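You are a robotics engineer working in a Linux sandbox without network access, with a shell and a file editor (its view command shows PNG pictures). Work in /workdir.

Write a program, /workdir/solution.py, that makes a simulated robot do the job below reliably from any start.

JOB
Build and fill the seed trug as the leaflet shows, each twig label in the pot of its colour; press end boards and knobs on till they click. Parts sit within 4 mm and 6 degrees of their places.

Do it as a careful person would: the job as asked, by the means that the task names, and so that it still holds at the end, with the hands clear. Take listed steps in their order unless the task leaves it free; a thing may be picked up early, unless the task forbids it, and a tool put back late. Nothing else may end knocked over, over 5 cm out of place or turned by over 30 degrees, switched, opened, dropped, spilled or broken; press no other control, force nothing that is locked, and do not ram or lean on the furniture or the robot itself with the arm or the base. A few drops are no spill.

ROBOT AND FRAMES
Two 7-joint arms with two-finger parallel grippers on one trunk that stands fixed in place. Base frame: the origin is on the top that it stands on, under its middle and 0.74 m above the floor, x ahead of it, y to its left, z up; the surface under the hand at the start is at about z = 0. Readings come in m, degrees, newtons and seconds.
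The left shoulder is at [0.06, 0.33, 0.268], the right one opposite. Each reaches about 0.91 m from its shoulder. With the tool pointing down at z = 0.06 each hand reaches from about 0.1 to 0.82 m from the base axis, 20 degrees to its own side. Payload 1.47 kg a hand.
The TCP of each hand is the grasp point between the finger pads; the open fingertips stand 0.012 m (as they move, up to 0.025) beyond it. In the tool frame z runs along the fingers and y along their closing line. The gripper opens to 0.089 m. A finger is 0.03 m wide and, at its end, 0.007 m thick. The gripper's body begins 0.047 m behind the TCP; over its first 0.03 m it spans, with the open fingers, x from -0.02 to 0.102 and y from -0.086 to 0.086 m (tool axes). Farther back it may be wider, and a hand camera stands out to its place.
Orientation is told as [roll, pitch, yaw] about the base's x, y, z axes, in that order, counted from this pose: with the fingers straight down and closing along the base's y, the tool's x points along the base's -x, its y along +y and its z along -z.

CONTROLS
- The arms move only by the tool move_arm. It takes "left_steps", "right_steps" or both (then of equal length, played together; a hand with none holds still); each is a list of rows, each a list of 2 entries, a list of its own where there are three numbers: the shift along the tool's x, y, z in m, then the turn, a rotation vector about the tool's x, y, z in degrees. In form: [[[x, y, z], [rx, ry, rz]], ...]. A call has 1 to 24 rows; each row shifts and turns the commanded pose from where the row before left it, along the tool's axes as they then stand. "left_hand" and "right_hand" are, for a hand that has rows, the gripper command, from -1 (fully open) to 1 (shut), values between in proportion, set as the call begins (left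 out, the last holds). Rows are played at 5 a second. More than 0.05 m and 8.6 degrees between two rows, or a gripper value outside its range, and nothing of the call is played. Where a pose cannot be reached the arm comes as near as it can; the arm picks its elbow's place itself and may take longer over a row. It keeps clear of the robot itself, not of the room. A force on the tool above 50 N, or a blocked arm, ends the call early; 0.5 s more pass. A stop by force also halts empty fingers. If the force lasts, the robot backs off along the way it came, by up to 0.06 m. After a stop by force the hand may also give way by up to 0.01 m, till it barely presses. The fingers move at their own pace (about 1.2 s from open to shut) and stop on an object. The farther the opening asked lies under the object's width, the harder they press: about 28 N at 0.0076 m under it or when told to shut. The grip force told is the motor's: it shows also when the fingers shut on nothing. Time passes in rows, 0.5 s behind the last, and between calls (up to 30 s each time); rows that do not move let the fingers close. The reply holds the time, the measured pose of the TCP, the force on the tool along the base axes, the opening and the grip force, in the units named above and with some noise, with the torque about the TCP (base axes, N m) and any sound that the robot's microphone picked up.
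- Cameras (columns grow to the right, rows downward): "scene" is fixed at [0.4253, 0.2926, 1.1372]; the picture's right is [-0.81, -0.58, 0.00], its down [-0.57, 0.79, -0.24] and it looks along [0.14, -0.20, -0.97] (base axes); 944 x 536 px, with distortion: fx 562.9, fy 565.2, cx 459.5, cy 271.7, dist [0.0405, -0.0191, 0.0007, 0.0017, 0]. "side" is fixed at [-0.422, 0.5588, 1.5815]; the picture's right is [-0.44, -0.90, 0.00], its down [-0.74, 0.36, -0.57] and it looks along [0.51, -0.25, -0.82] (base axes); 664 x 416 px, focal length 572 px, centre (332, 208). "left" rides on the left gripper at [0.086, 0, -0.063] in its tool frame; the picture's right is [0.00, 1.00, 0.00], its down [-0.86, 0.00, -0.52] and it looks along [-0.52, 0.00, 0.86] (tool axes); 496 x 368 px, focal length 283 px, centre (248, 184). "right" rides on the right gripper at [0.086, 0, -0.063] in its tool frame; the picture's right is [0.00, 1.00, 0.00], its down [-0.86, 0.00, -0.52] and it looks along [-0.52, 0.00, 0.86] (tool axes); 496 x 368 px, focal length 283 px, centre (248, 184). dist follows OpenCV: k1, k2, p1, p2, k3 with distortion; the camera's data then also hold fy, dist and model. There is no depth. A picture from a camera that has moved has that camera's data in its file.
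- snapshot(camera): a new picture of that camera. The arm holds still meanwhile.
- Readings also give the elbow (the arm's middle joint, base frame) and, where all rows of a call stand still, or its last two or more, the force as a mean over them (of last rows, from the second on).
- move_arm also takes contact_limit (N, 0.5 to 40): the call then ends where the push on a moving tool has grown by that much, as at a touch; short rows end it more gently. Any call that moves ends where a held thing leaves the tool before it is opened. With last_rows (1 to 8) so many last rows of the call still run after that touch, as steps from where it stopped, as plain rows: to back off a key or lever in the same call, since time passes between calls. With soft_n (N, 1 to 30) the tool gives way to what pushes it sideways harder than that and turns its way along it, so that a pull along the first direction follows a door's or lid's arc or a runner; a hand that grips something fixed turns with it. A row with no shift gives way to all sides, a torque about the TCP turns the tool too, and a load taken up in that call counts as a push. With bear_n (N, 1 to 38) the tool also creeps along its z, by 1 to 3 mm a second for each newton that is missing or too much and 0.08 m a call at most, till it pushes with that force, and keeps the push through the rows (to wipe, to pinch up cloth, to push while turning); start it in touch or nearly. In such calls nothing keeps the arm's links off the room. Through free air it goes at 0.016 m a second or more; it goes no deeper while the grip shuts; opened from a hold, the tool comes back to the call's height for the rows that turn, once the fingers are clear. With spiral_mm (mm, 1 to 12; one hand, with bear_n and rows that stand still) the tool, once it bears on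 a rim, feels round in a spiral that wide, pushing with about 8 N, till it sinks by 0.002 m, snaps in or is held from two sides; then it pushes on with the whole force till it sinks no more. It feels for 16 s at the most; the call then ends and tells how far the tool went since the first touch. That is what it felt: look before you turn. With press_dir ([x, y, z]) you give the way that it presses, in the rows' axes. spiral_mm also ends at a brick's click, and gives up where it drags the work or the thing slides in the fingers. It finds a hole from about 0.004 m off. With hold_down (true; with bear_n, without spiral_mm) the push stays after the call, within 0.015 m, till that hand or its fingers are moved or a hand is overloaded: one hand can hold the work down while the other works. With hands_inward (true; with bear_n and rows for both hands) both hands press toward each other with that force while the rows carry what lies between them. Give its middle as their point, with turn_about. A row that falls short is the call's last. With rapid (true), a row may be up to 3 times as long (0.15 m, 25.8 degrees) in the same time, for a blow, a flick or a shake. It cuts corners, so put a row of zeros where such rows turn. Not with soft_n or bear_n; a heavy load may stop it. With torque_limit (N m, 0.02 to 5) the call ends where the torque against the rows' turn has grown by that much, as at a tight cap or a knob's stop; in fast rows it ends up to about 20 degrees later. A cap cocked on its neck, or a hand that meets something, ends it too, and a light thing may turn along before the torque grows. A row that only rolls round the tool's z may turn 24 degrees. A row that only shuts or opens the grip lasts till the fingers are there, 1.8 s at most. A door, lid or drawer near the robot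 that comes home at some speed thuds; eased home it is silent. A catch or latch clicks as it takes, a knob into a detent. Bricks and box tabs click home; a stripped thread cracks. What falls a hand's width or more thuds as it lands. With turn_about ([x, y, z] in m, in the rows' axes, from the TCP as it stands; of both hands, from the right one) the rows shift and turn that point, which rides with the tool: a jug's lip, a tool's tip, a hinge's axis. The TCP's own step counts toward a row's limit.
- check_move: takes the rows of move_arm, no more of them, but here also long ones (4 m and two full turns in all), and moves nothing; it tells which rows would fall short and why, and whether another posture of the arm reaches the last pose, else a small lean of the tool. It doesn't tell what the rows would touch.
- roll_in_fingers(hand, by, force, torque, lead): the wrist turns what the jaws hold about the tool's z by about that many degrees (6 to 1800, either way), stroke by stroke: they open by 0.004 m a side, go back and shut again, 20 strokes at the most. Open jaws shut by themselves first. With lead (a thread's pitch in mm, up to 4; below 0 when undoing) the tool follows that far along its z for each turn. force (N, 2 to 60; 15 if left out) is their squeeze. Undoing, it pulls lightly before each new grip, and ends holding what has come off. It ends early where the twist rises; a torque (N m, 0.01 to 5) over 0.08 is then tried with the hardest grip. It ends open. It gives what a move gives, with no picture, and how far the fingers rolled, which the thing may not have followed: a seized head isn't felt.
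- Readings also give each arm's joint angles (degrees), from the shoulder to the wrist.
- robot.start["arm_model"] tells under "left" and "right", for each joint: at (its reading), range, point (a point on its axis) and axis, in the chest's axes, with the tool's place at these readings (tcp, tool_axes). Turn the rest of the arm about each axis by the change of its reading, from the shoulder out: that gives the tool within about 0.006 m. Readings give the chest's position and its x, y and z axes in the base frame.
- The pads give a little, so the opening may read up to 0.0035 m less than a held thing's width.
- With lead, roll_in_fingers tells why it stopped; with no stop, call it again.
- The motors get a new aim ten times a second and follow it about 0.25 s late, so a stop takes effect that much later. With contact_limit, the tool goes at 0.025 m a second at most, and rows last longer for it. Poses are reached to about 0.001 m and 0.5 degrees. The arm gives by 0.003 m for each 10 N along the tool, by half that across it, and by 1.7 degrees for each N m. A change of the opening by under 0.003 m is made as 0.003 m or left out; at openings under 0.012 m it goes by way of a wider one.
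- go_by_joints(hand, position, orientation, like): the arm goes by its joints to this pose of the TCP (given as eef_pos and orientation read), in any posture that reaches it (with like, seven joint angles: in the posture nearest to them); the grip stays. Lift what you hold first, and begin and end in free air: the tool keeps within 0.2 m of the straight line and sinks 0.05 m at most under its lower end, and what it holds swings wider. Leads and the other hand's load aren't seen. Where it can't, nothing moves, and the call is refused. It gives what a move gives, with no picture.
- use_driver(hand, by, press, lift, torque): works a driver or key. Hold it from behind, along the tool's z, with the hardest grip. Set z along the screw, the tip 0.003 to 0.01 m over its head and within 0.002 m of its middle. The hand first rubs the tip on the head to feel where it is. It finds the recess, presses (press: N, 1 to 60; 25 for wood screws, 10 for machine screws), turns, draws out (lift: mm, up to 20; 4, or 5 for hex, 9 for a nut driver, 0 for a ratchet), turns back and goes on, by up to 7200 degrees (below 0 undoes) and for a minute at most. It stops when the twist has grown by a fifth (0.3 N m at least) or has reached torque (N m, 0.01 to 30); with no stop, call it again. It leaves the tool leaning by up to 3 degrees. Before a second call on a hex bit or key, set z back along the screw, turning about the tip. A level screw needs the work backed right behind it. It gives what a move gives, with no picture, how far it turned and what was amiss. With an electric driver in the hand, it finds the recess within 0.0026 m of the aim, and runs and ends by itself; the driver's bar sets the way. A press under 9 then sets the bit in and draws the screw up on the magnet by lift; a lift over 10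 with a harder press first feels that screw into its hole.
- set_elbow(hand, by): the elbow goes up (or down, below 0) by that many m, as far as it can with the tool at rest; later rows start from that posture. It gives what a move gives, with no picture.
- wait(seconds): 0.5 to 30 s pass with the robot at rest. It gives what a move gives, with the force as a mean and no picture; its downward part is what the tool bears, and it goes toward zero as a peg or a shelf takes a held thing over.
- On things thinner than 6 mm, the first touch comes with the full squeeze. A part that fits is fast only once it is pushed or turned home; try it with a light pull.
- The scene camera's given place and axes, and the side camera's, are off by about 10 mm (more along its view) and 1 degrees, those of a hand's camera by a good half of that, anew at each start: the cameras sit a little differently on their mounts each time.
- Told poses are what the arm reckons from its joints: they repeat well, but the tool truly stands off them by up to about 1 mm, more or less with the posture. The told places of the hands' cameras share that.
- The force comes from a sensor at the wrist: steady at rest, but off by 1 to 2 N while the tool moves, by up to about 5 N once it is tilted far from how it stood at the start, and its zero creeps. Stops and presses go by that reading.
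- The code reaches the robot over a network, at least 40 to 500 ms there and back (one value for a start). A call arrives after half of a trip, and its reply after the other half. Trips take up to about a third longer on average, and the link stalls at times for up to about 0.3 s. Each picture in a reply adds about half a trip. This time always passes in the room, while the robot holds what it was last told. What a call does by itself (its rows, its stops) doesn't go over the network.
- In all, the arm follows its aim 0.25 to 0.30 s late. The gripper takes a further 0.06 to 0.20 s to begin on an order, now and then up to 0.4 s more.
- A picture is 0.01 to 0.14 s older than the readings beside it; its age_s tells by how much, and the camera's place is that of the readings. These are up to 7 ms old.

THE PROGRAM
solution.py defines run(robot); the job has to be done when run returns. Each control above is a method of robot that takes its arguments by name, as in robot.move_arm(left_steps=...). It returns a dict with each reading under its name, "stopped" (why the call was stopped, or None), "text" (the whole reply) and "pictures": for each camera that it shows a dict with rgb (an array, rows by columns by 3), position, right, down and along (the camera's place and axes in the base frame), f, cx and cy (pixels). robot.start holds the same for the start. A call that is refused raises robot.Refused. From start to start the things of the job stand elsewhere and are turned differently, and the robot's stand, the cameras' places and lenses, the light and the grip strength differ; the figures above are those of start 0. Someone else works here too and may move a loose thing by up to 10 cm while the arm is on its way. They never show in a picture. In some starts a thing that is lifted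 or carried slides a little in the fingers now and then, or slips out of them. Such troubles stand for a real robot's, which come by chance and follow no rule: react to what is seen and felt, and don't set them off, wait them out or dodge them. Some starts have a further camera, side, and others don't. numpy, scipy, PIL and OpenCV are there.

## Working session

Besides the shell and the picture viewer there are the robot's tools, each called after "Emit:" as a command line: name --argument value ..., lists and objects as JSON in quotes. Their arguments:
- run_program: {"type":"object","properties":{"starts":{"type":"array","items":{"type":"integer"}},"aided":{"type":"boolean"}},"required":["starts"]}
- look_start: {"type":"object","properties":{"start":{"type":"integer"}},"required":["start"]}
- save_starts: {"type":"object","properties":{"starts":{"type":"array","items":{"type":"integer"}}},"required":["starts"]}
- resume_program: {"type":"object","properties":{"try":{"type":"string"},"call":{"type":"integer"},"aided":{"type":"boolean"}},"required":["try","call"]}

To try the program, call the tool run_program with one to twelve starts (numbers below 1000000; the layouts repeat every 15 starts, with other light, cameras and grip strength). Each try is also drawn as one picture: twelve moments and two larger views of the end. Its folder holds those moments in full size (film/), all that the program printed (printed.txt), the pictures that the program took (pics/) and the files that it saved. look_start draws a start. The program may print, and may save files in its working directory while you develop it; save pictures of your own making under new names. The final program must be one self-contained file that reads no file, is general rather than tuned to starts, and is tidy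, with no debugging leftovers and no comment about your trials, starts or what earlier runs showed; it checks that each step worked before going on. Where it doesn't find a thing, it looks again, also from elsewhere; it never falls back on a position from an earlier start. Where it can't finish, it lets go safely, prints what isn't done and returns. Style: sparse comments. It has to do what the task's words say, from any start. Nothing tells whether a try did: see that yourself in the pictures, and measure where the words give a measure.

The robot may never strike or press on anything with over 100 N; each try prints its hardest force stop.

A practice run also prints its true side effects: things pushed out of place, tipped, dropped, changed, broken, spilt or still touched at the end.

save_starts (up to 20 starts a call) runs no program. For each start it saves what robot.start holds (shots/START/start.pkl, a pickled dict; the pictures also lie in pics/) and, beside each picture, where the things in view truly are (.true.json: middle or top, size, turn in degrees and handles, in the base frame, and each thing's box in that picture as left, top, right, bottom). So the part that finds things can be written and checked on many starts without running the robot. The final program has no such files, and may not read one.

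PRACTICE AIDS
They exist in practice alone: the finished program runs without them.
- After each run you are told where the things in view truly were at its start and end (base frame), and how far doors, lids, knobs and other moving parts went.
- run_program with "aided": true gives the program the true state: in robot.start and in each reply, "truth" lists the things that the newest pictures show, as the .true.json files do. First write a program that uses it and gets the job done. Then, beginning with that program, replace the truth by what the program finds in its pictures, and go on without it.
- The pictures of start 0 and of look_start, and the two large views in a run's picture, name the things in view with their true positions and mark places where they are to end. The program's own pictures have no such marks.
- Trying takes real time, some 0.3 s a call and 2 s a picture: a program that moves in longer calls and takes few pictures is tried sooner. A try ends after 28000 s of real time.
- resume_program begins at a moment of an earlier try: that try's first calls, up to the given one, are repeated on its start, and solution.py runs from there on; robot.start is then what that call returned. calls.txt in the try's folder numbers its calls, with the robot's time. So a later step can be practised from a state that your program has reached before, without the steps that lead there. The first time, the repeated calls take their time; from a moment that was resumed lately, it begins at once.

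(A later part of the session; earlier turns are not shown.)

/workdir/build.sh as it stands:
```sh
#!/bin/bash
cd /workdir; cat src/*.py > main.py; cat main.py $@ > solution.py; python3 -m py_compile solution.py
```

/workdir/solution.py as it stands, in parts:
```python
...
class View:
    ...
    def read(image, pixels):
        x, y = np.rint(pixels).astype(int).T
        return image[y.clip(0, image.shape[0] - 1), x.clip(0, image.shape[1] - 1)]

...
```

View /workdir/runs/051_start175/film.png

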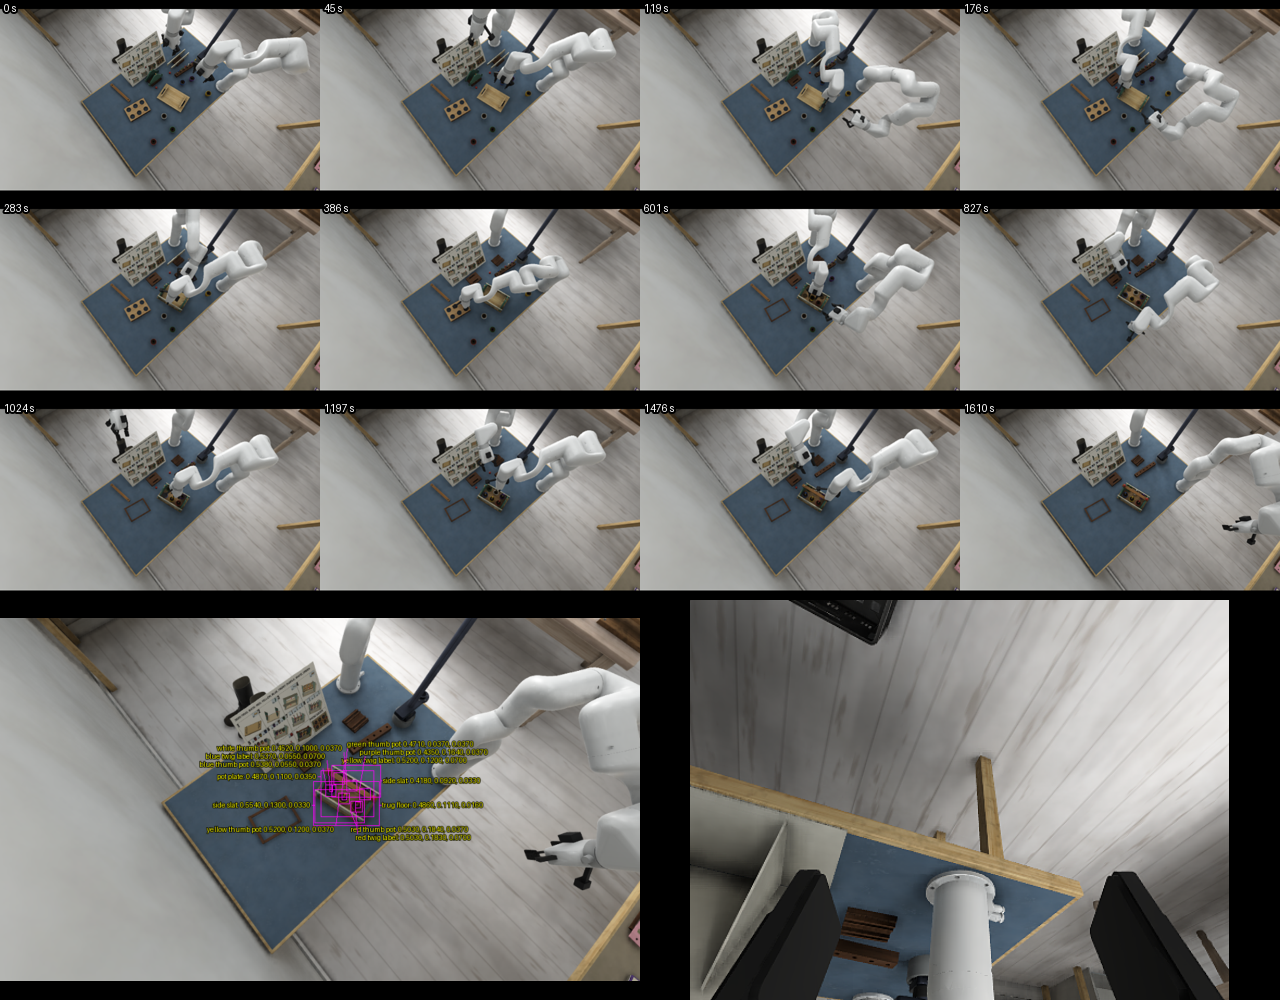

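```bash
cd /workdir && cp -r src src_old10 && cat src/10_geometry.py src/20_arm.py
```

```text
"""Builds and fills the seed trug: finds each part by sight, fits it by sight and feel, and checks it."""
import contextlib
import copy
import functools
import itertools

import cv2
import numpy as np
from scipy.optimize import linear_sum_assignment
from scipy.spatial.transform import Rotation

MM = 0.001
UP = np.array([0.0, 0.0, 1.0])
CHANCE = np.random.default_rng(0)


class Trouble(Exception):
    """A step did not work."""


class Stuck(Trouble):
    """A step did not work, and is not likely to at another try."""


# ---------------------------------------------------------------- poses and boxes

def shift(x=0.0, y=0.0, z=0.0):
    pose = np.eye(4)
    pose[:3, 3] = x, y, z
    return pose


def turn(axis, degrees):
    pose = np.eye(4)
    i, j = {"x": (1, 2), "y": (2, 0), "z": (0, 1)}[axis]
    c, s = np.cos(np.radians(degrees)), np.sin(np.radians(degrees))
    pose[i, i], pose[i, j], pose[j, i], pose[j, j] = c, -s, s, c
    return pose


def flat(x, y, z, yaw=0.0):
    return shift(x, y, z) @ turn("z", yaw)


def twist(six):
    """The pose for a shift and a rotation vector, or one pose for each of many."""
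    six = np.asarray(six, float)
    pose = np.tile(np.eye(4), six.shape[:-1] + (1, 1))
    pose[..., :3, 3], pose[..., :3, :3] = six[..., :3], Rotation.from_rotvec(six[..., 3:]).as_matrix()
    return pose


def untwist(pose):
    return np.r_[pose[:3, 3], Rotation.from_matrix(pose[:3, :3]).as_rotvec()]


def inverse(pose):
    return np.linalg.inv(pose)


def apply(pose, points):
    return np.asarray(points) @ pose[:3, :3].T + pose[:3, 3]


def unit(v):
    return v / (np.linalg.norm(v, axis=-1, keepdims=True) + 1e-12)


def yaw_of(pose):
    return np.degrees(np.arctan2(pose[1, 0], pose[0, 0]))


def lean_of(pose):
    return np.degrees(np.arccos(np.clip(pose[2, 2], -1, 1)))


def has_fallen(pose):
    return bool(lean_of(pose) > 15)


def apart(a, b):
    return np.linalg.norm(a[:3, 3] - b[:3, 3])


def angle_between(a, b):
    return np.degrees(Rotation.from_matrix(a[:3, :3].T @ b[:3, :3]).magnitude())


def raised(pose, by, up=UP):
    return shift(*up * by) @ pose


CORNERS = np.array(list(itertools.product((-1, 1), repeat=3)), float)


class Boxes:
    """Oriented boxes, each rounded off by a radius."""

    def __init__(self, poses=(), halves=(), radii=()):
        self.poses = np.reshape(poses, (-1, 4, 4))
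        self.halves = np.reshape(halves, (-1, 3))
        self.radii = np.reshape(radii, -1)

    def __len__(self):
        return len(self.poses)

    def __add__(self, other):
        return join([self, other])

    def at(self, poses):
        """Copies of the boxes at one pose or at each of many."""
        poses = np.reshape(poses, (-1, 1, 4, 4))
        return Boxes(poses @ self.poses, np.tile(self.halves, (len(poses), 1)), np.tile(self.radii, len(poses)))

    def grown(self, by):
        return Boxes(self.poses, self.halves, self.radii + by)

    def mirrored(self):
        mirror = np.diag([1, -1, 1, 1])
        return Boxes(mirror @ self.poses @ mirror, self.halves, self.radii)

    def extents(self):
        return np.einsum("nij,nj->ni", abs(self.poses[:, :3, :3]), self.halves) + self.radii[:, None]

    def corners(self):
        local = CORNERS * (self.halves + self.radii[:, None])[:, None]
        return local @ self.poses[:, :3, :3].transpose(0, 2, 1) + self.poses[:, None, :3, 3]

    def bottom(self):
        return self.poses[:, 2, 3] - self.extents()[:, 2]

    def gaps(self, other, most=0.05):
        """For each box, a lower bound of its distance from the other boxes."""
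        gaps = np.full(len(self), most)
        offset = other.poses[None, :, :3, 3] - self.poses[:, None, :3, 3]
        near = (abs(offset) < self.extents()[:, None] + other.extents()[None] + most).all(2)
        i, j = np.nonzero(near)
        if not len(i):
            return gaps
        mine = self.poses[i, :3, :3].transpose(0, 2, 1)
        theirs = other.poses[j, :3, :3].transpose(0, 2, 1)
        offset = offset[i, j]
        crossed = np.cross(mine[:, :, None], theirs[:, None]).reshape(-1, 9, 3)
        axes = unit(np.concatenate([mine, theirs, crossed, offset[:, None]], 1))
        across = axes.transpose(0, 2, 1)
        room = (abs(offset[:, None] @ across) - self.halves[i, None] @ abs(mine @ across)
                - other.halves[j, None] @ abs(theirs @ across))[:, 0]
        room[abs(axes).sum(2) < 0.5] = -1.0
        np.minimum.at(gaps, i, room.max(1) - self.radii[i] - other.radii[j])
        return gaps

    def contain(self, points):
        local = (points[None] - self.poses[:, None, :3, 3]) @ self.poses[:, :3, :3]
        return (abs(local) <= (self.halves + self.radii[:, None])[:, None]).all(2).any(0)

    def hide(self, eye, points):
        """Which points the boxes hide from the eye."""
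        if not len(self) or not len(points):
            return np.zeros(len(points), bool)
        low, high = np.minimum(points.min(0), eye), np.maximum(points.max(0), eye)
        centres, extents = self.poses[:, :3, 3], self.extents()
        near = ((centres + extents > low) & (centres - extents < high)).all(1)
        axes = self.poses[near, :3, :3]
        start = (points[None] - centres[near, None]) @ axes
        way = (eye - points)[None] @ axes + 1e-12
        half = (self.halves + self.radii[:, None])[near, None]
        a, b = (-half - start) / way, (half - start) / way
        return (np.minimum(a, b).max(2).clip(0) < np.maximum(a, b).min(2).clip(None, 1)).any(0)


def join(groups):
    groups = [Boxes(), *groups]
    return Boxes(*(np.concatenate([getattr(g, part) for g in groups]) for part in ("poses", "halves", "radii")))


# Sizes of shapes are written in mm.

def block(x0, x1, y0, y1, z0, z1):
    low, high = np.array([x0, y0, z0]) * MM, np.array([x1, y1, z1]) * MM
    return Boxes(shift(*(low + high) / 2), abs(high - low) / 2, 0.0)


def bar(a, b, width=0.0, depth=0.0, radius=0.0):
    a, b = np.array(a) * MM, np.array(b) * MM
    along = unit(b - a)
    side = unit(np.cross(along, np.eye(3)[abs(along).argmin()]))
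    pose = shift(*(a + b) / 2)
    pose[:3, :3] = np.stack([np.cross(side, along), side, along], 1)
    return Boxes(pose, [width * MM / 2, depth * MM / 2, np.linalg.norm(b - a) / 2], radius * MM)


def drum(radius, z0, z1, sides=8):
    half = radius * np.tan(np.pi / sides)
    return block(-radius, radius, -half, half, z0, z1).at([turn("z", 360 * k / sides) for k in range(sides // 2)])


# ---------------------------------------------------------------- the robot's body

HANDS = ("left", "right")
FULL_OPENING = 0.0888
LINKS = np.array([[0, 0, 0], [0, 0, 0], [0, 0, 293], [52.5, 0, 0], [-77.5, 0, 342.5], [0, 0, 0], [-76, 0, 97]]) * MM
TOOL = shift(z=0.1498) @ turn("z", 180)
FINGERS_DOWN = turn("y", 180)
LENS = shift(0.086, 0, -0.063) @ turn("y", -31.1) @ turn("z", 90)
LINK_BOXES = {
    1: block(0, 0, -70, 8, 0, 115).grown(0.06),
    2: bar((0, 0, -170), (0, 0, -70), radius=56) + bar((0, 0, -90), (52, -20, 0), radius=58),
    3: join([bar((0, -25, 0), (0, 75, 0), radius=62), bar((0, 68, 0), (-77, 65, 80), radius=58),
             bar((0, 0, 0), (-77, 0, 80), radius=56), bar((0, 60, 0), (-77, 0, 190), radius=55),
             block(-77, -77, 0, 50, 80, 125).grown(0.054), bar((-77, 0, 80), (-77, 0, 230), radius=51)]),
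    4: block(0, 0, -18, 44, -70, 0).grown(0.047),
    5: block(-76, 0, -12, 12, 0, 0).grown(0.046) + bar((-76, 0, 5), (-76, 0, 65), radius=45),
}
MAST = join([drum(52, 0, 50), block(-130, 45, -32, 32, 0, 125), block(-65, -20, -22, 22, 0, 1000),
             block(-110, 80, -70, 70, 680, 1000)])
WALLS = block(-400, -230, -2000, 2000, 0, 2000) + block(1120, 1300, -2000, 2000, 0, 2000)
COLUMN = join([drum(70, 0, 110, 12), drum(54, 0, 300, 12), block(-95, -50, -30, 30, 0, 70)])
PALM = join([block(-23, 23, -53, 53, -77, -45), block(-31, 31, -53, 53, -115, -77),
             block(-38, 38, -53, 53, -180, -115), block(-58, -30, -18, 18, -119, -79)])
CAMERA_BODY = block(72, 104, -14, 14, -96, -58) + bar((34, 0, -122), (82, 0, -88), 9, 9)


def finger_swing(opening):
    return np.arcsin((opening / 2 - 0.0089) / 0.055)


def tip_reach(opening):
    """How far the fingertips stand beyond the TCP."""
    return 0.055 * np.cos(finger_swing(opening)) - 0.030


def finger_boxes(opening):
    y, tip = opening / 2 / MM, tip_reach(opening) / MM
    swing = finger_swing(opening) + np.radians(26)
    knuckle = (0, 35 + 47 * np.sin(swing), -90 + 47 * np.cos(swing))
    finger = join([block(-15.3, 15.3, y, y + 7, tip - 38, tip), block(-10, 10, y, y + 14, tip - 38, tip - 13),
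                   block(-15, 15, y + 1, y + 19, tip - 54, tip - 38),
                   bar((0, y + 14, tip - 48), knuckle, 8, 0, radius=7), bar(knuckle, (0, 35, -90), radius=8)])
    return finger.at([np.eye(4), turn("z", 180)])


def hand_boxes(opening):
    return finger_boxes(opening) + PALM + CAMERA_BODY


class Arm:
    """Kinematics of one arm; joint angles in degrees, many postures at a time."""

    def __init__(self, model, chest):
        self.shoulder = np.array(model["point"][0]) + chest
        self.sign = np.sign(model["axis"][0][2])
        self.limits = np.array(model["range"]) + [[8, -8], [8, -8], [8, -8], [36, -18], [8, -8], [8, -8], [12, -12]]
        self.column = COLUMN.at(shift(*self.shoulder[:2]))
        self.parts = {k: boxes if self.shoulder[1] > 0 else boxes.mirrored() for k, boxes in LINK_BOXES.items()}
        self.crown = Boxes(shift(*self.shoulder), [0, 0, 0], 0.1)

    def frames(self, joints):
        joints = np.radians(np.reshape(joints, (-1, 7)))
        pose, frames = shift(*self.shoulder), []
        for k in range(7):
            i, j, angle = (2, 0, joints[:, k]) if k % 2 else (0, 1, self.sign * joints[:, k])
            step = np.tile(shift(*LINKS[k]), (len(joints), 1, 1))
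            step[:, i, i] = step[:, j, j] = np.cos(angle)
            step[:, j, i], step[:, i, j] = np.sin(angle), -np.sin(angle)
            pose = pose @ step
            frames.append(pose)
        return frames + [pose @ TOOL]

    def tool(self, joints):
        return self.frames(joints)[-1]

    def links(self, joints):
        """The links' boxes, one group for each link."""
        frames = self.frames(joints)
        return [boxes.at(frames[k]) for k, boxes in self.parts.items()]

    def first_guess(self, poses):
        along = poses[:, :3, 2]
        knee = poses[:, :3, 3] - 0.2468 * along - self.shoulder
        bearing = np.arctan2(knee[:, 1], knee[:, 0])
        pitch = np.arctan2(along[:, 0] * np.cos(bearing) + along[:, 1] * np.sin(bearing), along[:, 2]) % (2 * np.pi)
        out = np.hypot(knee[:, 0], knee[:, 1]) + 0.076 * np.cos(pitch)
        height = knee[:, 2] - 0.076 * np.sin(pitch)
        upper, fore = np.hypot(0.0525, 0.293), np.hypot(0.0775, 0.3425)
        bend = np.arccos(np.clip((out ** 2 + height ** 2 - upper ** 2 - fore ** 2) / (2 * upper * fore), -1, 0.98))
        lift = np.arctan2(out, height) - np.arctan2(fore * np.sin(bend), upper + fore * np.cos(bend))
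        joints = np.zeros((len(poses), 7))
        joints[:, 0] = self.sign * np.degrees(bearing)
        joints[:, 1] = np.degrees(lift) - 10.2
        joints[:, 3] = np.degrees(bend) + 22.9
        joints[:, 5] = np.degrees(pitch) - joints[:, 1] - joints[:, 3]
        rest = self.tool(joints)[:, :3, :3].transpose(0, 2, 1) @ poses[:, :3, :3]
        joints[:, 6] = self.sign * np.degrees(np.arctan2(rest[:, 1, 0] - rest[:, 0, 1], rest[:, 0, 0] + rest[:, 1, 1]))
        return joints

    def flipped_guess(self, poses):
        """Postures with the wrist turned over, which reach nearer to the shoulder."""
        joints = self.solve(poses)[0]
        roll = -150 * np.sign(joints[:, 4])
        return np.c_[joints[:, :2], 0 * roll, joints[:, 3].clip(None, 150), roll, -joints[:, 5], joints[:, 6] + 180]

    def solve(self, poses, like=None):
        """Elbow-up postures for the tool poses, or those nearest to `like`; and which of them can be taken."""
        poses = np.reshape(poses, (-1, 4, 4))
        like = self.first_guess(poses) if like is None else np.broadcast_to(like, (len(poses), 7))
        joints = like.astype(float)
        for _ in range(10):
            frames = self.frames(joints)
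            tool = frames[-1]
            error = np.c_[poses[:, :3, 3] - tool[:, :3, 3],
                          0.1 * np.cross(tool[:, :3, :3], poses[:, :3, :3], axis=1).sum(2)]
            axes = np.stack([f[:, :3, 1] if k % 2 else self.sign * f[:, :3, 2] for k, f in enumerate(frames[:7])], 1)
            levers = tool[:, None, :3, 3] - np.stack([f[:, :3, 3] for f in frames[:7]], 1)
            jacobian = np.concatenate([np.cross(axes, levers), 0.2 * axes], 2)
            ease = np.radians(like - joints) * [0, 0, 0.7, 0, 0.2, 0, 0]
            wanted = error - (ease[:, None] @ jacobian)[:, 0]
            square = jacobian.transpose(0, 2, 1) @ jacobian + 2e-6 * np.eye(6)
            step = ease + (jacobian @ np.linalg.solve(square, wanted[..., None]))[..., 0]
            joints += np.degrees(step / np.maximum(1, abs(step).max(1, keepdims=True) / 0.5))
        joints = (joints + 180) % 360 - 180
        within = ((joints > self.limits[:, 0]) & (joints < self.limits[:, 1])).all(1)
        return joints, within & (abs(error).max(1) < 0.001) & (abs(joints[:, 2]) < 45)
```

```bash
cd /workdir && cat src/50_hand.py
```

```text
# ---------------------------------------------------------------- moving

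STILL = [[0.0, 0.0, 0.0], [0.0, 0.0, 0.0]]
ROW_SHIFT, ROW_TURN = 0.04, 8.0
SLIDING = np.array([1, 0, 1, 0, 1, 0])
LEVERS = np.array([1.0, 1.0, 0.7, 0.8, 0.4, 0.5, 0.25])


class Barred(Trouble):
    """An arm cannot get to where it was sent."""


def eased(rows):
    """Fractions along a stretch that would take this many rows at full speed, with a soft start and end."""
    steps = np.arange(int(np.ceil(rows + 1.2)))
    speed = np.minimum(1, (np.minimum(steps, steps[::-1]) + 0.6) / 1.8)
    return np.cumsum(speed) / speed.sum()


def straight(start, goal, step):
    way = untwist(inverse(start) @ goal)
    rows = max(apart(start, goal) / step, angle_between(start, goal) / ROW_TURN * ROW_SHIFT / 2 / step)
    return [start @ twist(way * part) for part in eased(rows)]


def gaps_at(boxes, poses, obstacles, most):
    """For each pose, the gap between the boxes there and the obstacles."""
    return boxes.at(poses).gaps(obstacles, most).reshape(-1, len(boxes)).min(1)


def room(boxes, poses, obstacles, most=0.05):
    """The same, with the table as a further obstacle."""
    return np.minimum(gaps_at(boxes, poses, obstacles, most), boxes.at(poses).bottom().reshape(-1, len(boxes)).min(1))


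class Hand:
    """One arm with its gripper and camera."""

    def __init__(self, bench, name):
        self.bench, self.name, self.camera = bench, name, Camera()
        self.arm = Arm(bench.state["arm_model"][name], bench.state["chest position"])
        self.held, self.grasp, self.grip, self.held_width = None, None, None, 0.0
        self.stand, self.failed, self.shunned = None, [], np.zeros((0, 7))
        side = np.sign(self.arm.shoulder[1])
        self.aloft = np.array([self.arm.sign * side * 66.0, -25, 0, 111, 0, 94, 0])
        self.parked = np.array([self.arm.sign * side * 66.0, -6, 0, 114, 0, 82, 0])

    def reading(self, key):
        return np.array(self.bench.state[f"{self.name}_{key}"], float)

    @property
    def other(self):
        return next(hand for hand in self.bench.hands if hand is not self)

    @property
    def pose(self):
        pose = shift(*self.reading("eef_pos"))
        pose[:3, :3] = Rotation.from_euler("xyz", self.reading("orientation"), degrees=True).as_matrix()
        return pose @ FINGERS_DOWN

    @property
    def joints(self):
        return self.reading("joint angles")

    @property
    def opening(self):
        return float(self.reading("grip_width"))

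    def body(self, joints=None):
        pose = self.pose if joints is None else self.arm.tool(joints)
        links = self.arm.links(self.joints if joints is None else joints)
        return join([*links, self.arm.column, hand_boxes(self.opening).at(pose)])

    def body_to_stay(self):
        """Its body where it stands if it holds something, else where it would wait."""
        return self.body(None if self.held else self.parked)

    def tool_boxes(self):
        boxes = hand_boxes(self.opening)
        if self.held:
            sunk = inverse(self.pose) @ raised(self.held.pose, -0.02)
            boxes += self.held.shape.boxes.at([self.grip, sunk])
        return boxes

    def take(self, thing, grasp):
        thing.rest_on(None)
        self.held, self.grasp, self.held_width = thing, grasp, self.opening
        self.grip = inverse(self.pose) @ thing.pose @ grasp.entry @ inverse(grasp.pose)
        self.square_grip()

    def grip_slack(self):
        """How far the held part may sit off its grip; the turn of a small one is too hard to see."""
        return GRIPPED * [1, 1, 1, 1, min(self.held.shape.size / 0.06, 1) ** 2, 1] if self.grasp.firm else SETTLED

    def grasp_as_held(self):
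        grasp = copy.copy(self.grasp)
        grasp.pose = inverse(self.grip)
        return grasp

    def square_grip(self):
        """The flat pads leave a part only a slide along them and a turn about their closing line."""
        if self.grasp.firm:
            self.grip = twist(untwist(self.grip @ self.grasp.pose) * SLIDING) @ inverse(self.grasp.pose)
        self.held.move(self.pose @ self.grip)

    def oddness(self, poses):
        """How many samples of its outline have to speak for each of these poses of the held part, to be believed."""
        pads = self.pose @ shift(z=0.012)
        changes = poses @ inverse(self.pose @ self.grip) @ pads - pads
        aside, drop = np.linalg.norm(changes[:, :2, 3], axis=1), abs(changes[:, 2, 3])
        return 800 * aside + 150 * drop + 25 * np.linalg.norm(changes[:, :3, 0], axis=1)

    def likely_slides(self, views, samples):
        """The poses to which the held part may have slid in the fingers that fit the views best."""
        pads = self.pose @ shift(z=0.012)
        down = unit(-UP @ pads[:3, :3] * [1, 0, 1])
        moves = np.array([[*(down * drop + np.cross(down, [0, aside, 0])), 0, np.radians(angle), 0]
                          for drop in np.arange(-0.009, 0.042, 0.0015) for aside in (0, -0.003, 0.003, -0.007, 0.007)
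                          for angle in (0, -3, 3, -6, 6, -10, 10, *range(-45, -10, 5), *range(15, 50, 5))])
        poses = pads @ twist(moves) @ inverse(pads) @ self.pose @ self.grip
        masks = {view: view.free_of(view.body) for view in views}
        scores = samples * outline_scores(masks, self.held.whole(), poses, 400) - self.oddness(poses)
        chosen = []
        for k in np.argsort(-scores)[:200]:
            if all(abs((moves[k] - moves[other]) / GRIPPED).max() > 0.9 for other in chosen):
                chosen.append(k)
        return poses[chosen[:3]]

    def sight_load(self, views):
        """Measures in the views how the part sits in the fingers."""
        thing, things = self.held, self.bench.things

        def fitted(pose):
            thing.move(pose)
            fit(views, {thing: self.grip_slack()}, things, (6, 4, 2.5, 1.5), axes={thing: self.pose})
            return thing.pose, *support(views, [thing], things)

        self.square_grip()
        tries = [fitted(thing.pose)]
        samples = max(tries[0][2], 15)
        if tries[0][1] < 0.9:
            tries += [fitted(pose) for pose in self.likely_slides(views, samples)]
        poses, shares, _ = map(np.array, zip(*tries))
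        thing.move(poses[np.argmax(samples * shares - self.oddness(poses))])
        slid = by_its_ends(views, thing, things)
        if apart(slid, thing.pose) > MM:
            fitted(slid)
        self.grip = inverse(self.pose) @ thing.pose

    def call(self, method, **arguments):
        try:
            self.bench.state = getattr(self.bench.robot, method)(**arguments)
        except self.bench.robot.Refused as refusal:
            raise Barred(f"the {self.name} arm refused a move: {refusal}") from None
        self.bench.clicks += ("snap" in self.bench.state["text"]) - ("pop" in self.bench.state["text"])
        for hand in self.bench.hands:
            hand.mind_load(hand is self and "left the tool" in (self.bench.state["stopped"] or ""))
        return self.bench.state["stopped"]

    def mind_load(self, gone):
        if self.held:
            self.held.move(self.pose @ self.grip)
            if gone or self.opening < self.held_width - 0.004:
                thing, self.held = self.held, None
                self.bench.lose(thing)
                raise Trouble(f"the {thing} slipped out of the {self.name} hand")

    def play(self, rows, opening=None, **options):
        if opening is not None:
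            options[f"{self.name}_hand"] = float(np.clip(1 - 2 * opening / FULL_OPENING, -1, 1))
        return self.call("move_arm", **{f"{self.name}_steps": rows}, **options)

    def rows_through(self, poses):
        steps = [untwist(inverse(a) @ b) for a, b in zip([self.pose, *poses], poses)]
        return [[step[:3].tolist(), np.degrees(step[3:]).tolist()] for step in steps]

    def follow(self, poses, **options):
        """Leads the tool through the poses; returns why it stopped early, if it did."""
        for part in np.array_split(poses, -(-len(poses) // 22)):
            stopped = self.play(self.rows_through(part) + [STILL] * 2, **options)
            if stopped:
                return stopped
        return None

    def glide(self, goal, step=0.015, **options):
        return self.follow(straight(self.pose, goal, step), **options)

    def is_at(self, goal, within=0.003):
        return apart(self.pose, goal) < within and angle_between(self.pose, goal) < within * 600

    def arrive(self, goal, within=0.002):
        """Takes up what is left of the way to the goal."""
        for _ in range(2):
            if self.is_at(goal, within) or not self.is_at(goal, 0.025) or self.glide(goal, contact_limit=4):
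                break
        if not self.is_at(goal):
            raise Barred(f"the {self.name} arm fell short")

    def bear(self, force, spiral=0, rows=()):
        """Presses straight down with this force, giving way sideways or else feeling round in a spiral."""
        manner = {"spiral_mm": spiral} if spiral else {"soft_n": 10 if rows else 1.5}
        self.play([STILL] * (4 if rows else 8) + list(rows), bear_n=force,
                  press_dir=(-UP @ self.pose[:3, :3]).tolist(), **manner)

    def set_opening(self, opening):
        if abs(opening - self.opening) > 0.002:
            self.play([STILL], opening)

    def arm_room(self, postures, obstacles, most=0.05):
        """The gap between the arm's links and the obstacles; the shoulder counts once the tall leaflet is found."""
        links = self.arm.links(postures)[0 if self.bench.all_of(LEAFLET) else 1:]
        return np.min([np.minimum(link.gaps(obstacles, most), link.bottom()).reshape(len(postures), -1).min(1)
                       for link in links], 0)

    def robot_room(self, postures, tool, other):
        """The gap between this arm with its tool and the rest of the robot, at each posture."""
        own = gaps_at(tool, self.arm.tool(postures), MAST + other + self.arm.column + self.arm.crown, 0.06)
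        return np.minimum(own, self.arm_room(postures, MAST + other, 0.06) + 0.02)

    def lifted(self, near, free):
        """Free ways up from this posture, drawn aside where need be, and back along the tool."""
        pose = self.arm.tool(near)[0]
        outward = unit((pose[:3, 3] - self.arm.shoulder) * [1, 1, 0])
        asides = [outward * pull for pull in (0, -0.03, -0.07, -0.12, -0.2, -0.3, 0.05, 0.12)]
        asides += [apply(turn("z", yaw), outward * 0.09) for yaw in (150, 210, 110, 250, 60, 300)]
        groups = [[shift(*(aside + UP * z)) @ pose for aside in asides] for z in (0.04, 0.09, 0.16, 0.24, 0.34)]
        groups += [[pose @ shift(z=-back)] for back in (0.08, 0.16) if lean_of(pose) < 165]
        ways = [[near]]
        for joints, fine in (self.arm.solve(group, near) for group in groups):
            further = (way + [posture] for posture in joints[fine & (abs(joints[:, 6] - near[6]) < 90)]
                       for way in (ways[0], ways[-1]) if free(way[-1], posture))
            ways.extend(itertools.islice(further, 1))
        return ways

    def between(self, start, goal):
        """Postures close together on the joints' direct way."""
        poses = self.arm.tool(np.linspace(start, goal, 7))
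        pace = max(apart(a, b) + angle_between(a, b) / 400 for a, b in zip(poses, poses[1:]))
        return np.linspace(start, goal, 3 + int(6 * pace / 0.02))

    def ways(self, start, goal, free):
        """Lists of postures to go by, from the most direct to ever wider detours."""
        yield [start, goal]
        ups, downs = self.lifted(start, free), self.lifted(goal, free)
        pairs = [(ups[i], downs[j]) for i, j in sorted(itertools.product(range(len(ups)), range(len(downs))), key=sum)]
        for up, down in pairs:
            yield up + down[::-1]
        for up, down in pairs:
            yield up + [np.r_[way[-1][0], self.aloft[1:6], way[-1][6]] for way in (up, down)] + down[::-1]

    def explore(self, start, goal, clear):
        """Grows a tree of random moves from either end till the two meet; returns the way, or None."""
        def grow(tree, toward):
            path = min(tree, key=lambda path: np.linalg.norm((path[-1] - toward) * LEVERS))
            postures = self.between(path[-1], toward)
            count = np.logical_and.accumulate(clear(postures)).sum()
            if count == len(postures) or count > 3:
                tree.append(path + [toward if count == len(postures) else postures[count * 2 // 3]])
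                return tree[-1]
            return path

        trees = [[start]], [[goal]]
        for turn_of in range(400):
            own, other = trees[turn_of % 2], trees[1 - turn_of % 2]
            toward = own[CHANCE.integers(len(own))][-1] + CHANCE.normal(size=7) * CHANCE.choice([3, 8, 20]) / LEVERS
            if CHANCE.random() < 0.3:
                toward[:6] = self.aloft[:6] + CHANCE.normal(size=6) * [50, 10, 0, 10, 20, 20]
            toward[2] *= 0.2
            path = grow(own, toward.clip(*self.arm.limits.T))
            back = grow(other, path[-1])
            if back[-1] is path[-1]:
                return (path + back[-2::-1])[::-1 if turn_of % 2 else 1]
        return None

    def route(self, goal, thorough):
        """Postures to go by on a free way to the goal posture, or None."""
        start = self.joints
        tool, obstacles, other = self.tool_boxes(), self.bench.obstacles(self.held), self.other.body()
        ends = self.arm.tool([start, goal])

        def gaps(postures):
            poses = self.arm.tool(postures)
            return np.array([room(tool, poses, Boxes(), 1.0), room(tool, poses, obstacles),
                             self.arm_room(postures, obstacles), self.robot_room(postures, tool, other)])

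        at_ends, verdicts = gaps(np.array([start, goal])), {}
        shunned = self.shunned[abs(self.shunned - start).max(1) > 8]

        def clear(postures, berth):
            """The gaps asked for grow from what there is at either end."""
            poses = self.arm.tool(postures)
            away = (np.linalg.norm(poses[:, None, :3, 3] - ends[:, :3, 3], axis=2)
                    + 0.06 * np.linalg.norm(poses[:, None, :3, :3] - ends[:, :3, :3], axis=(2, 3)))
            grown = at_ends[:, None] - 0.004 + np.multiply.outer([0.3, 0.15, 0.07, 0.07], (away - 0.04).clip(0))
            asked = np.minimum(grown.min(2), [[0.07], [berth], [berth], [min(berth, 0.025)]])
            return (gaps(postures) > asked).all(0) & (abs(postures[:, None] - shunned).max(2) > 8).all(1)

        def free(a, b, berth):
            key = (frozenset((a.tobytes(), b.tobytes())), berth)
            if key not in verdicts:
                verdicts[key] = clear(self.between(a, b), berth).all()
            return verdicts[key]

        usual, least = self.bench.berth, self.bench.berth * 0.6
        for berth, tries in ((0.045, 20), (usual, None), (least, None if thorough else 0)):
            ways = self.ways(start, goal, functools.partial(free, berth=min(berth, usual)))
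            for way in itertools.islice(ways, tries):
                legs = list(zip(way, way[1:]))
                if all(free(*leg, berth) for leg in (legs[-1], *legs[:-1])):
                    return way[1:]
        path = self.explore(start, goal, functools.partial(clear, berth=least)) if thorough else None
        if not path:
            return None
        way = [0]
        while way[-1] < len(path) - 1:
            here = way[-1]
            further = (k for k in range(len(path) - 1, here + 1, -1) if free(path[here], path[k], least))
            way.append(next(further, here + 1))
        return [path[k] for k in way[1:]]

    def repose(self, joints):
        """Goes to a posture by the joints, which keeps the elbow up."""
        pose = self.arm.tool(joints)[0] @ inverse(FINGERS_DOWN)
        return self.call("go_by_joints", hand=self.name, position=pose[:3, 3].tolist(), like=joints.tolist(),
                         orientation=Rotation.from_matrix(pose[:3, :3]).as_euler("xyz", degrees=True).tolist())

    def swing(self, goal):
        """Takes the joints' direct way to a posture, in nearly straight stretches; False if it ends in another.

        Where the arm turns its elbow over to get there, it goes back, and that posture is shunned from then on.
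        """
        postures = self.between(self.joints, goal)
        poses = self.arm.tool(postures)
        points = poses[:, :3, 3]
        bulge = np.linalg.norm(np.cross(points - points[0], unit(points[-1] - points[0])), axis=1).max()
        if bulge > 0.13 or points[:, 2].min() < points[[0, -1], 2].min() - 0.03:
            return self.swing(postures.mean(0)) and self.swing(goal)
        if abs(goal - self.joints).max() > 12 or not self.is_at(poses[-1]):
            try:
                stopped = self.repose(goal)
            except Barred:
                stopped = self.follow(poses[1:])
            if stopped:
                raise Trouble(f"the {self.name} arm was stopped on its way: {stopped}")
            if abs(self.joints[2]) > max(60, abs(postures[0, 2]) + 10):
                self.shunned = np.vstack([self.shunned, goal])
                self.repose(postures[0])
                return False
        return abs(goal - self.joints).max() < 24

    def clear_way(self, joints, make_room, thorough):
        """A free way to a posture; the other arm makes room if it has to."""
        other = self.other
        movable = make_room and not other.held and not other.is_parked()
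        blocked = movable and self.robot_room(joints[None], self.tool_boxes(), other.body())[0] < 0.02
        way = None if blocked else self.route(joints, thorough and not movable)
        if way is None and movable:
            try:
                other.go(other.parked, False)
            except Barred:
                self.go(self.parked, False)
                other.go(other.parked, False)
            way = self.route(joints, thorough)
        if way is None:
            raise Barred(f"no free way for the {self.name} arm")
        return way

    def go(self, joints, make_room=True, thorough=True):
        """Goes to a posture, and plans anew wherever the arm takes another posture than it was given."""
        self.withdraw()
        for _ in range(5):
            way = self.clear_way(joints, make_room, thorough)
            if all(map(self.swing, way)) or self.is_at(self.arm.tool(joints)[0], 0.01):
                return
        raise Barred(f"the {self.name} arm does not keep to its way")

    def travel(self, joints, thorough=True):
        try:
            self.go(joints, thorough=thorough)
            self.arrive(self.arm.tool(joints)[0])
        except Trouble as trouble:
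            if thorough or not isinstance(trouble, Barred):
                self.failed.append(joints)
            raise

    def dislike(self, joints):
        """A cost for postures like those that did not work out."""
        return sum(3.0 * ramp(abs(joints - failed).max(-1), span, 0) for failed in self.failed for span in (4, 6, 30))

    def prepare_fingers(self, opening):
        """Sets the opening of the empty hand, at the nearest place where the fingers have the room for it."""
        self.withdraw()
        if abs(opening - self.opening) > 0.002:
            swept = join([hand_boxes(width) for width in np.linspace(self.opening, opening, 6)])
            postures = [way[-1] for way in self.lifted(self.joints, lambda a, b: True)] + [self.parked]
            first = np.argmax(room(swept, self.arm.tool(postures), self.bench.clutter() + self.other.body()) > 0.005)
            if first:
                self.go(postures[first])
            self.set_opening(opening)

    def approach(self, stand):
        self.travel(stand.joints_above)
        self.stand = stand

    def withdraw(self):
        """Rises straight out of the stand at which the hand has worked."""
        rise = (self.stand.above - self.pose)[:3, 3] @ self.stand.up if self.stand else 0.0
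        if rise > 0.003 and self.glide(raised(self.pose, rise, self.stand.up), 0.01):
            raise Trouble(f"the {self.name} hand is caught")
        self.stand = None

    def is_parked(self):
        return self.is_at(self.arm.tool(self.parked)[0], 0.02)

    def park(self):
        if not self.is_parked():
            self.go(self.parked)
```

```bash
cd /workdir && ./build.sh && python3 - <<'E'
import ast,re,collections
s=open('solution.py').read()
t=ast.parse(s)
names=collections.Counter(re.findall(r'[A-Za-z_][A-Za-z_0-9]*',s))
for n in ast.walk(t):
    if isinstance(n,(ast.FunctionDef,ast.ClassDef)) and names[n.name]<2: print('unused def',n.name)
for n in t.body:
    if isinstance(n,ast.Assign):
        for x in ast.walk(n.targets[0]):
            if isinstance(x,ast.Name) and names[x.id]<2: print('unused const',x.id)
    if isinstance(n,(ast.Import,ast.ImportFrom)):
        for a in n.names:
            if names[a.asname or a.name]<2: print('unused import',a.name)
for n in ast.walk(t):
    if isinstance(n,ast.FunctionDef):
        used={x.id for x in ast.walk(n) if isinstance(x,ast.Name) and isinstance(x.ctx,ast.Load)}
        st={x.id for x in ast.walk(n) if isinstance(x,ast.Name) and isinstance(x.ctx,ast.Store)}|{a.arg for a in n.args.args}
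        un=st-used-{'_','self'}
        if un: print(n.name,un)
attrs=collections.Counter(x.attr for x in ast.walk(t) if isinstance(x,ast.Attribute) and isinstance(x.ctx,ast.Load))
for x in ast.walk(t):
    if isinstance(x,ast.Attribute) and isinstance(x.ctx,ast.Store) and not attrs[x.attr]: print('attr never read',x.attr)
print(len(s.splitlines()))
E
grep -n "open(\|pickle\|truth\|time\.\|import\|print(" solution.py; grep -n "#" solution.py | grep -v "# ---"
```

```text
unused def run
unused def __len__
unused def __add__
2632
2:import contextlib
3:import copy
4:import functools
5:import itertools
7:import cv2
8:import numpy as np
9:from scipy.optimize import linear_sum_assignment
10:from scipy.spatial.transform import Rotation
247:    """Kinematics of one arm; joint angles in degrees, many postures at a time."""
2121:                print(f"survey: {trouble}")
2514:                print(f"{place}: {trouble}")
2548:                print(f"{place}: {trouble}")
2590:                print(f"{place}: {trouble}")
2625:        print(f"Stopped: {trouble}.")
2628:        print("Not done: no part of the trug is built.")
2630:        print("Not done: " + ", ".join(map(str, job.undone())) + ".")
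2632:        print("The trug is built and filled.")
176:# Sizes of shapes are written in mm.
2279:            # The higher finger only just gets down to the part, so the lower one is set on the table.
2387:                # The handle swings in the fingers so easily that a peg in its way is not felt.
2428:        # A knob would slide up between the pads and only just catch, so it is pressed on after it is let go.
```

```bash
cd /workdir && ./build.sh && cmp main.py solution.py && md5sum solution.py && ls runs | sed 's/.*_start//' | sort -n | uniq | tail -5
```

```text
80fc9c8416961f52fa4cb4d6b2f2b4ed  solution.py
171
172
173
174
175
```

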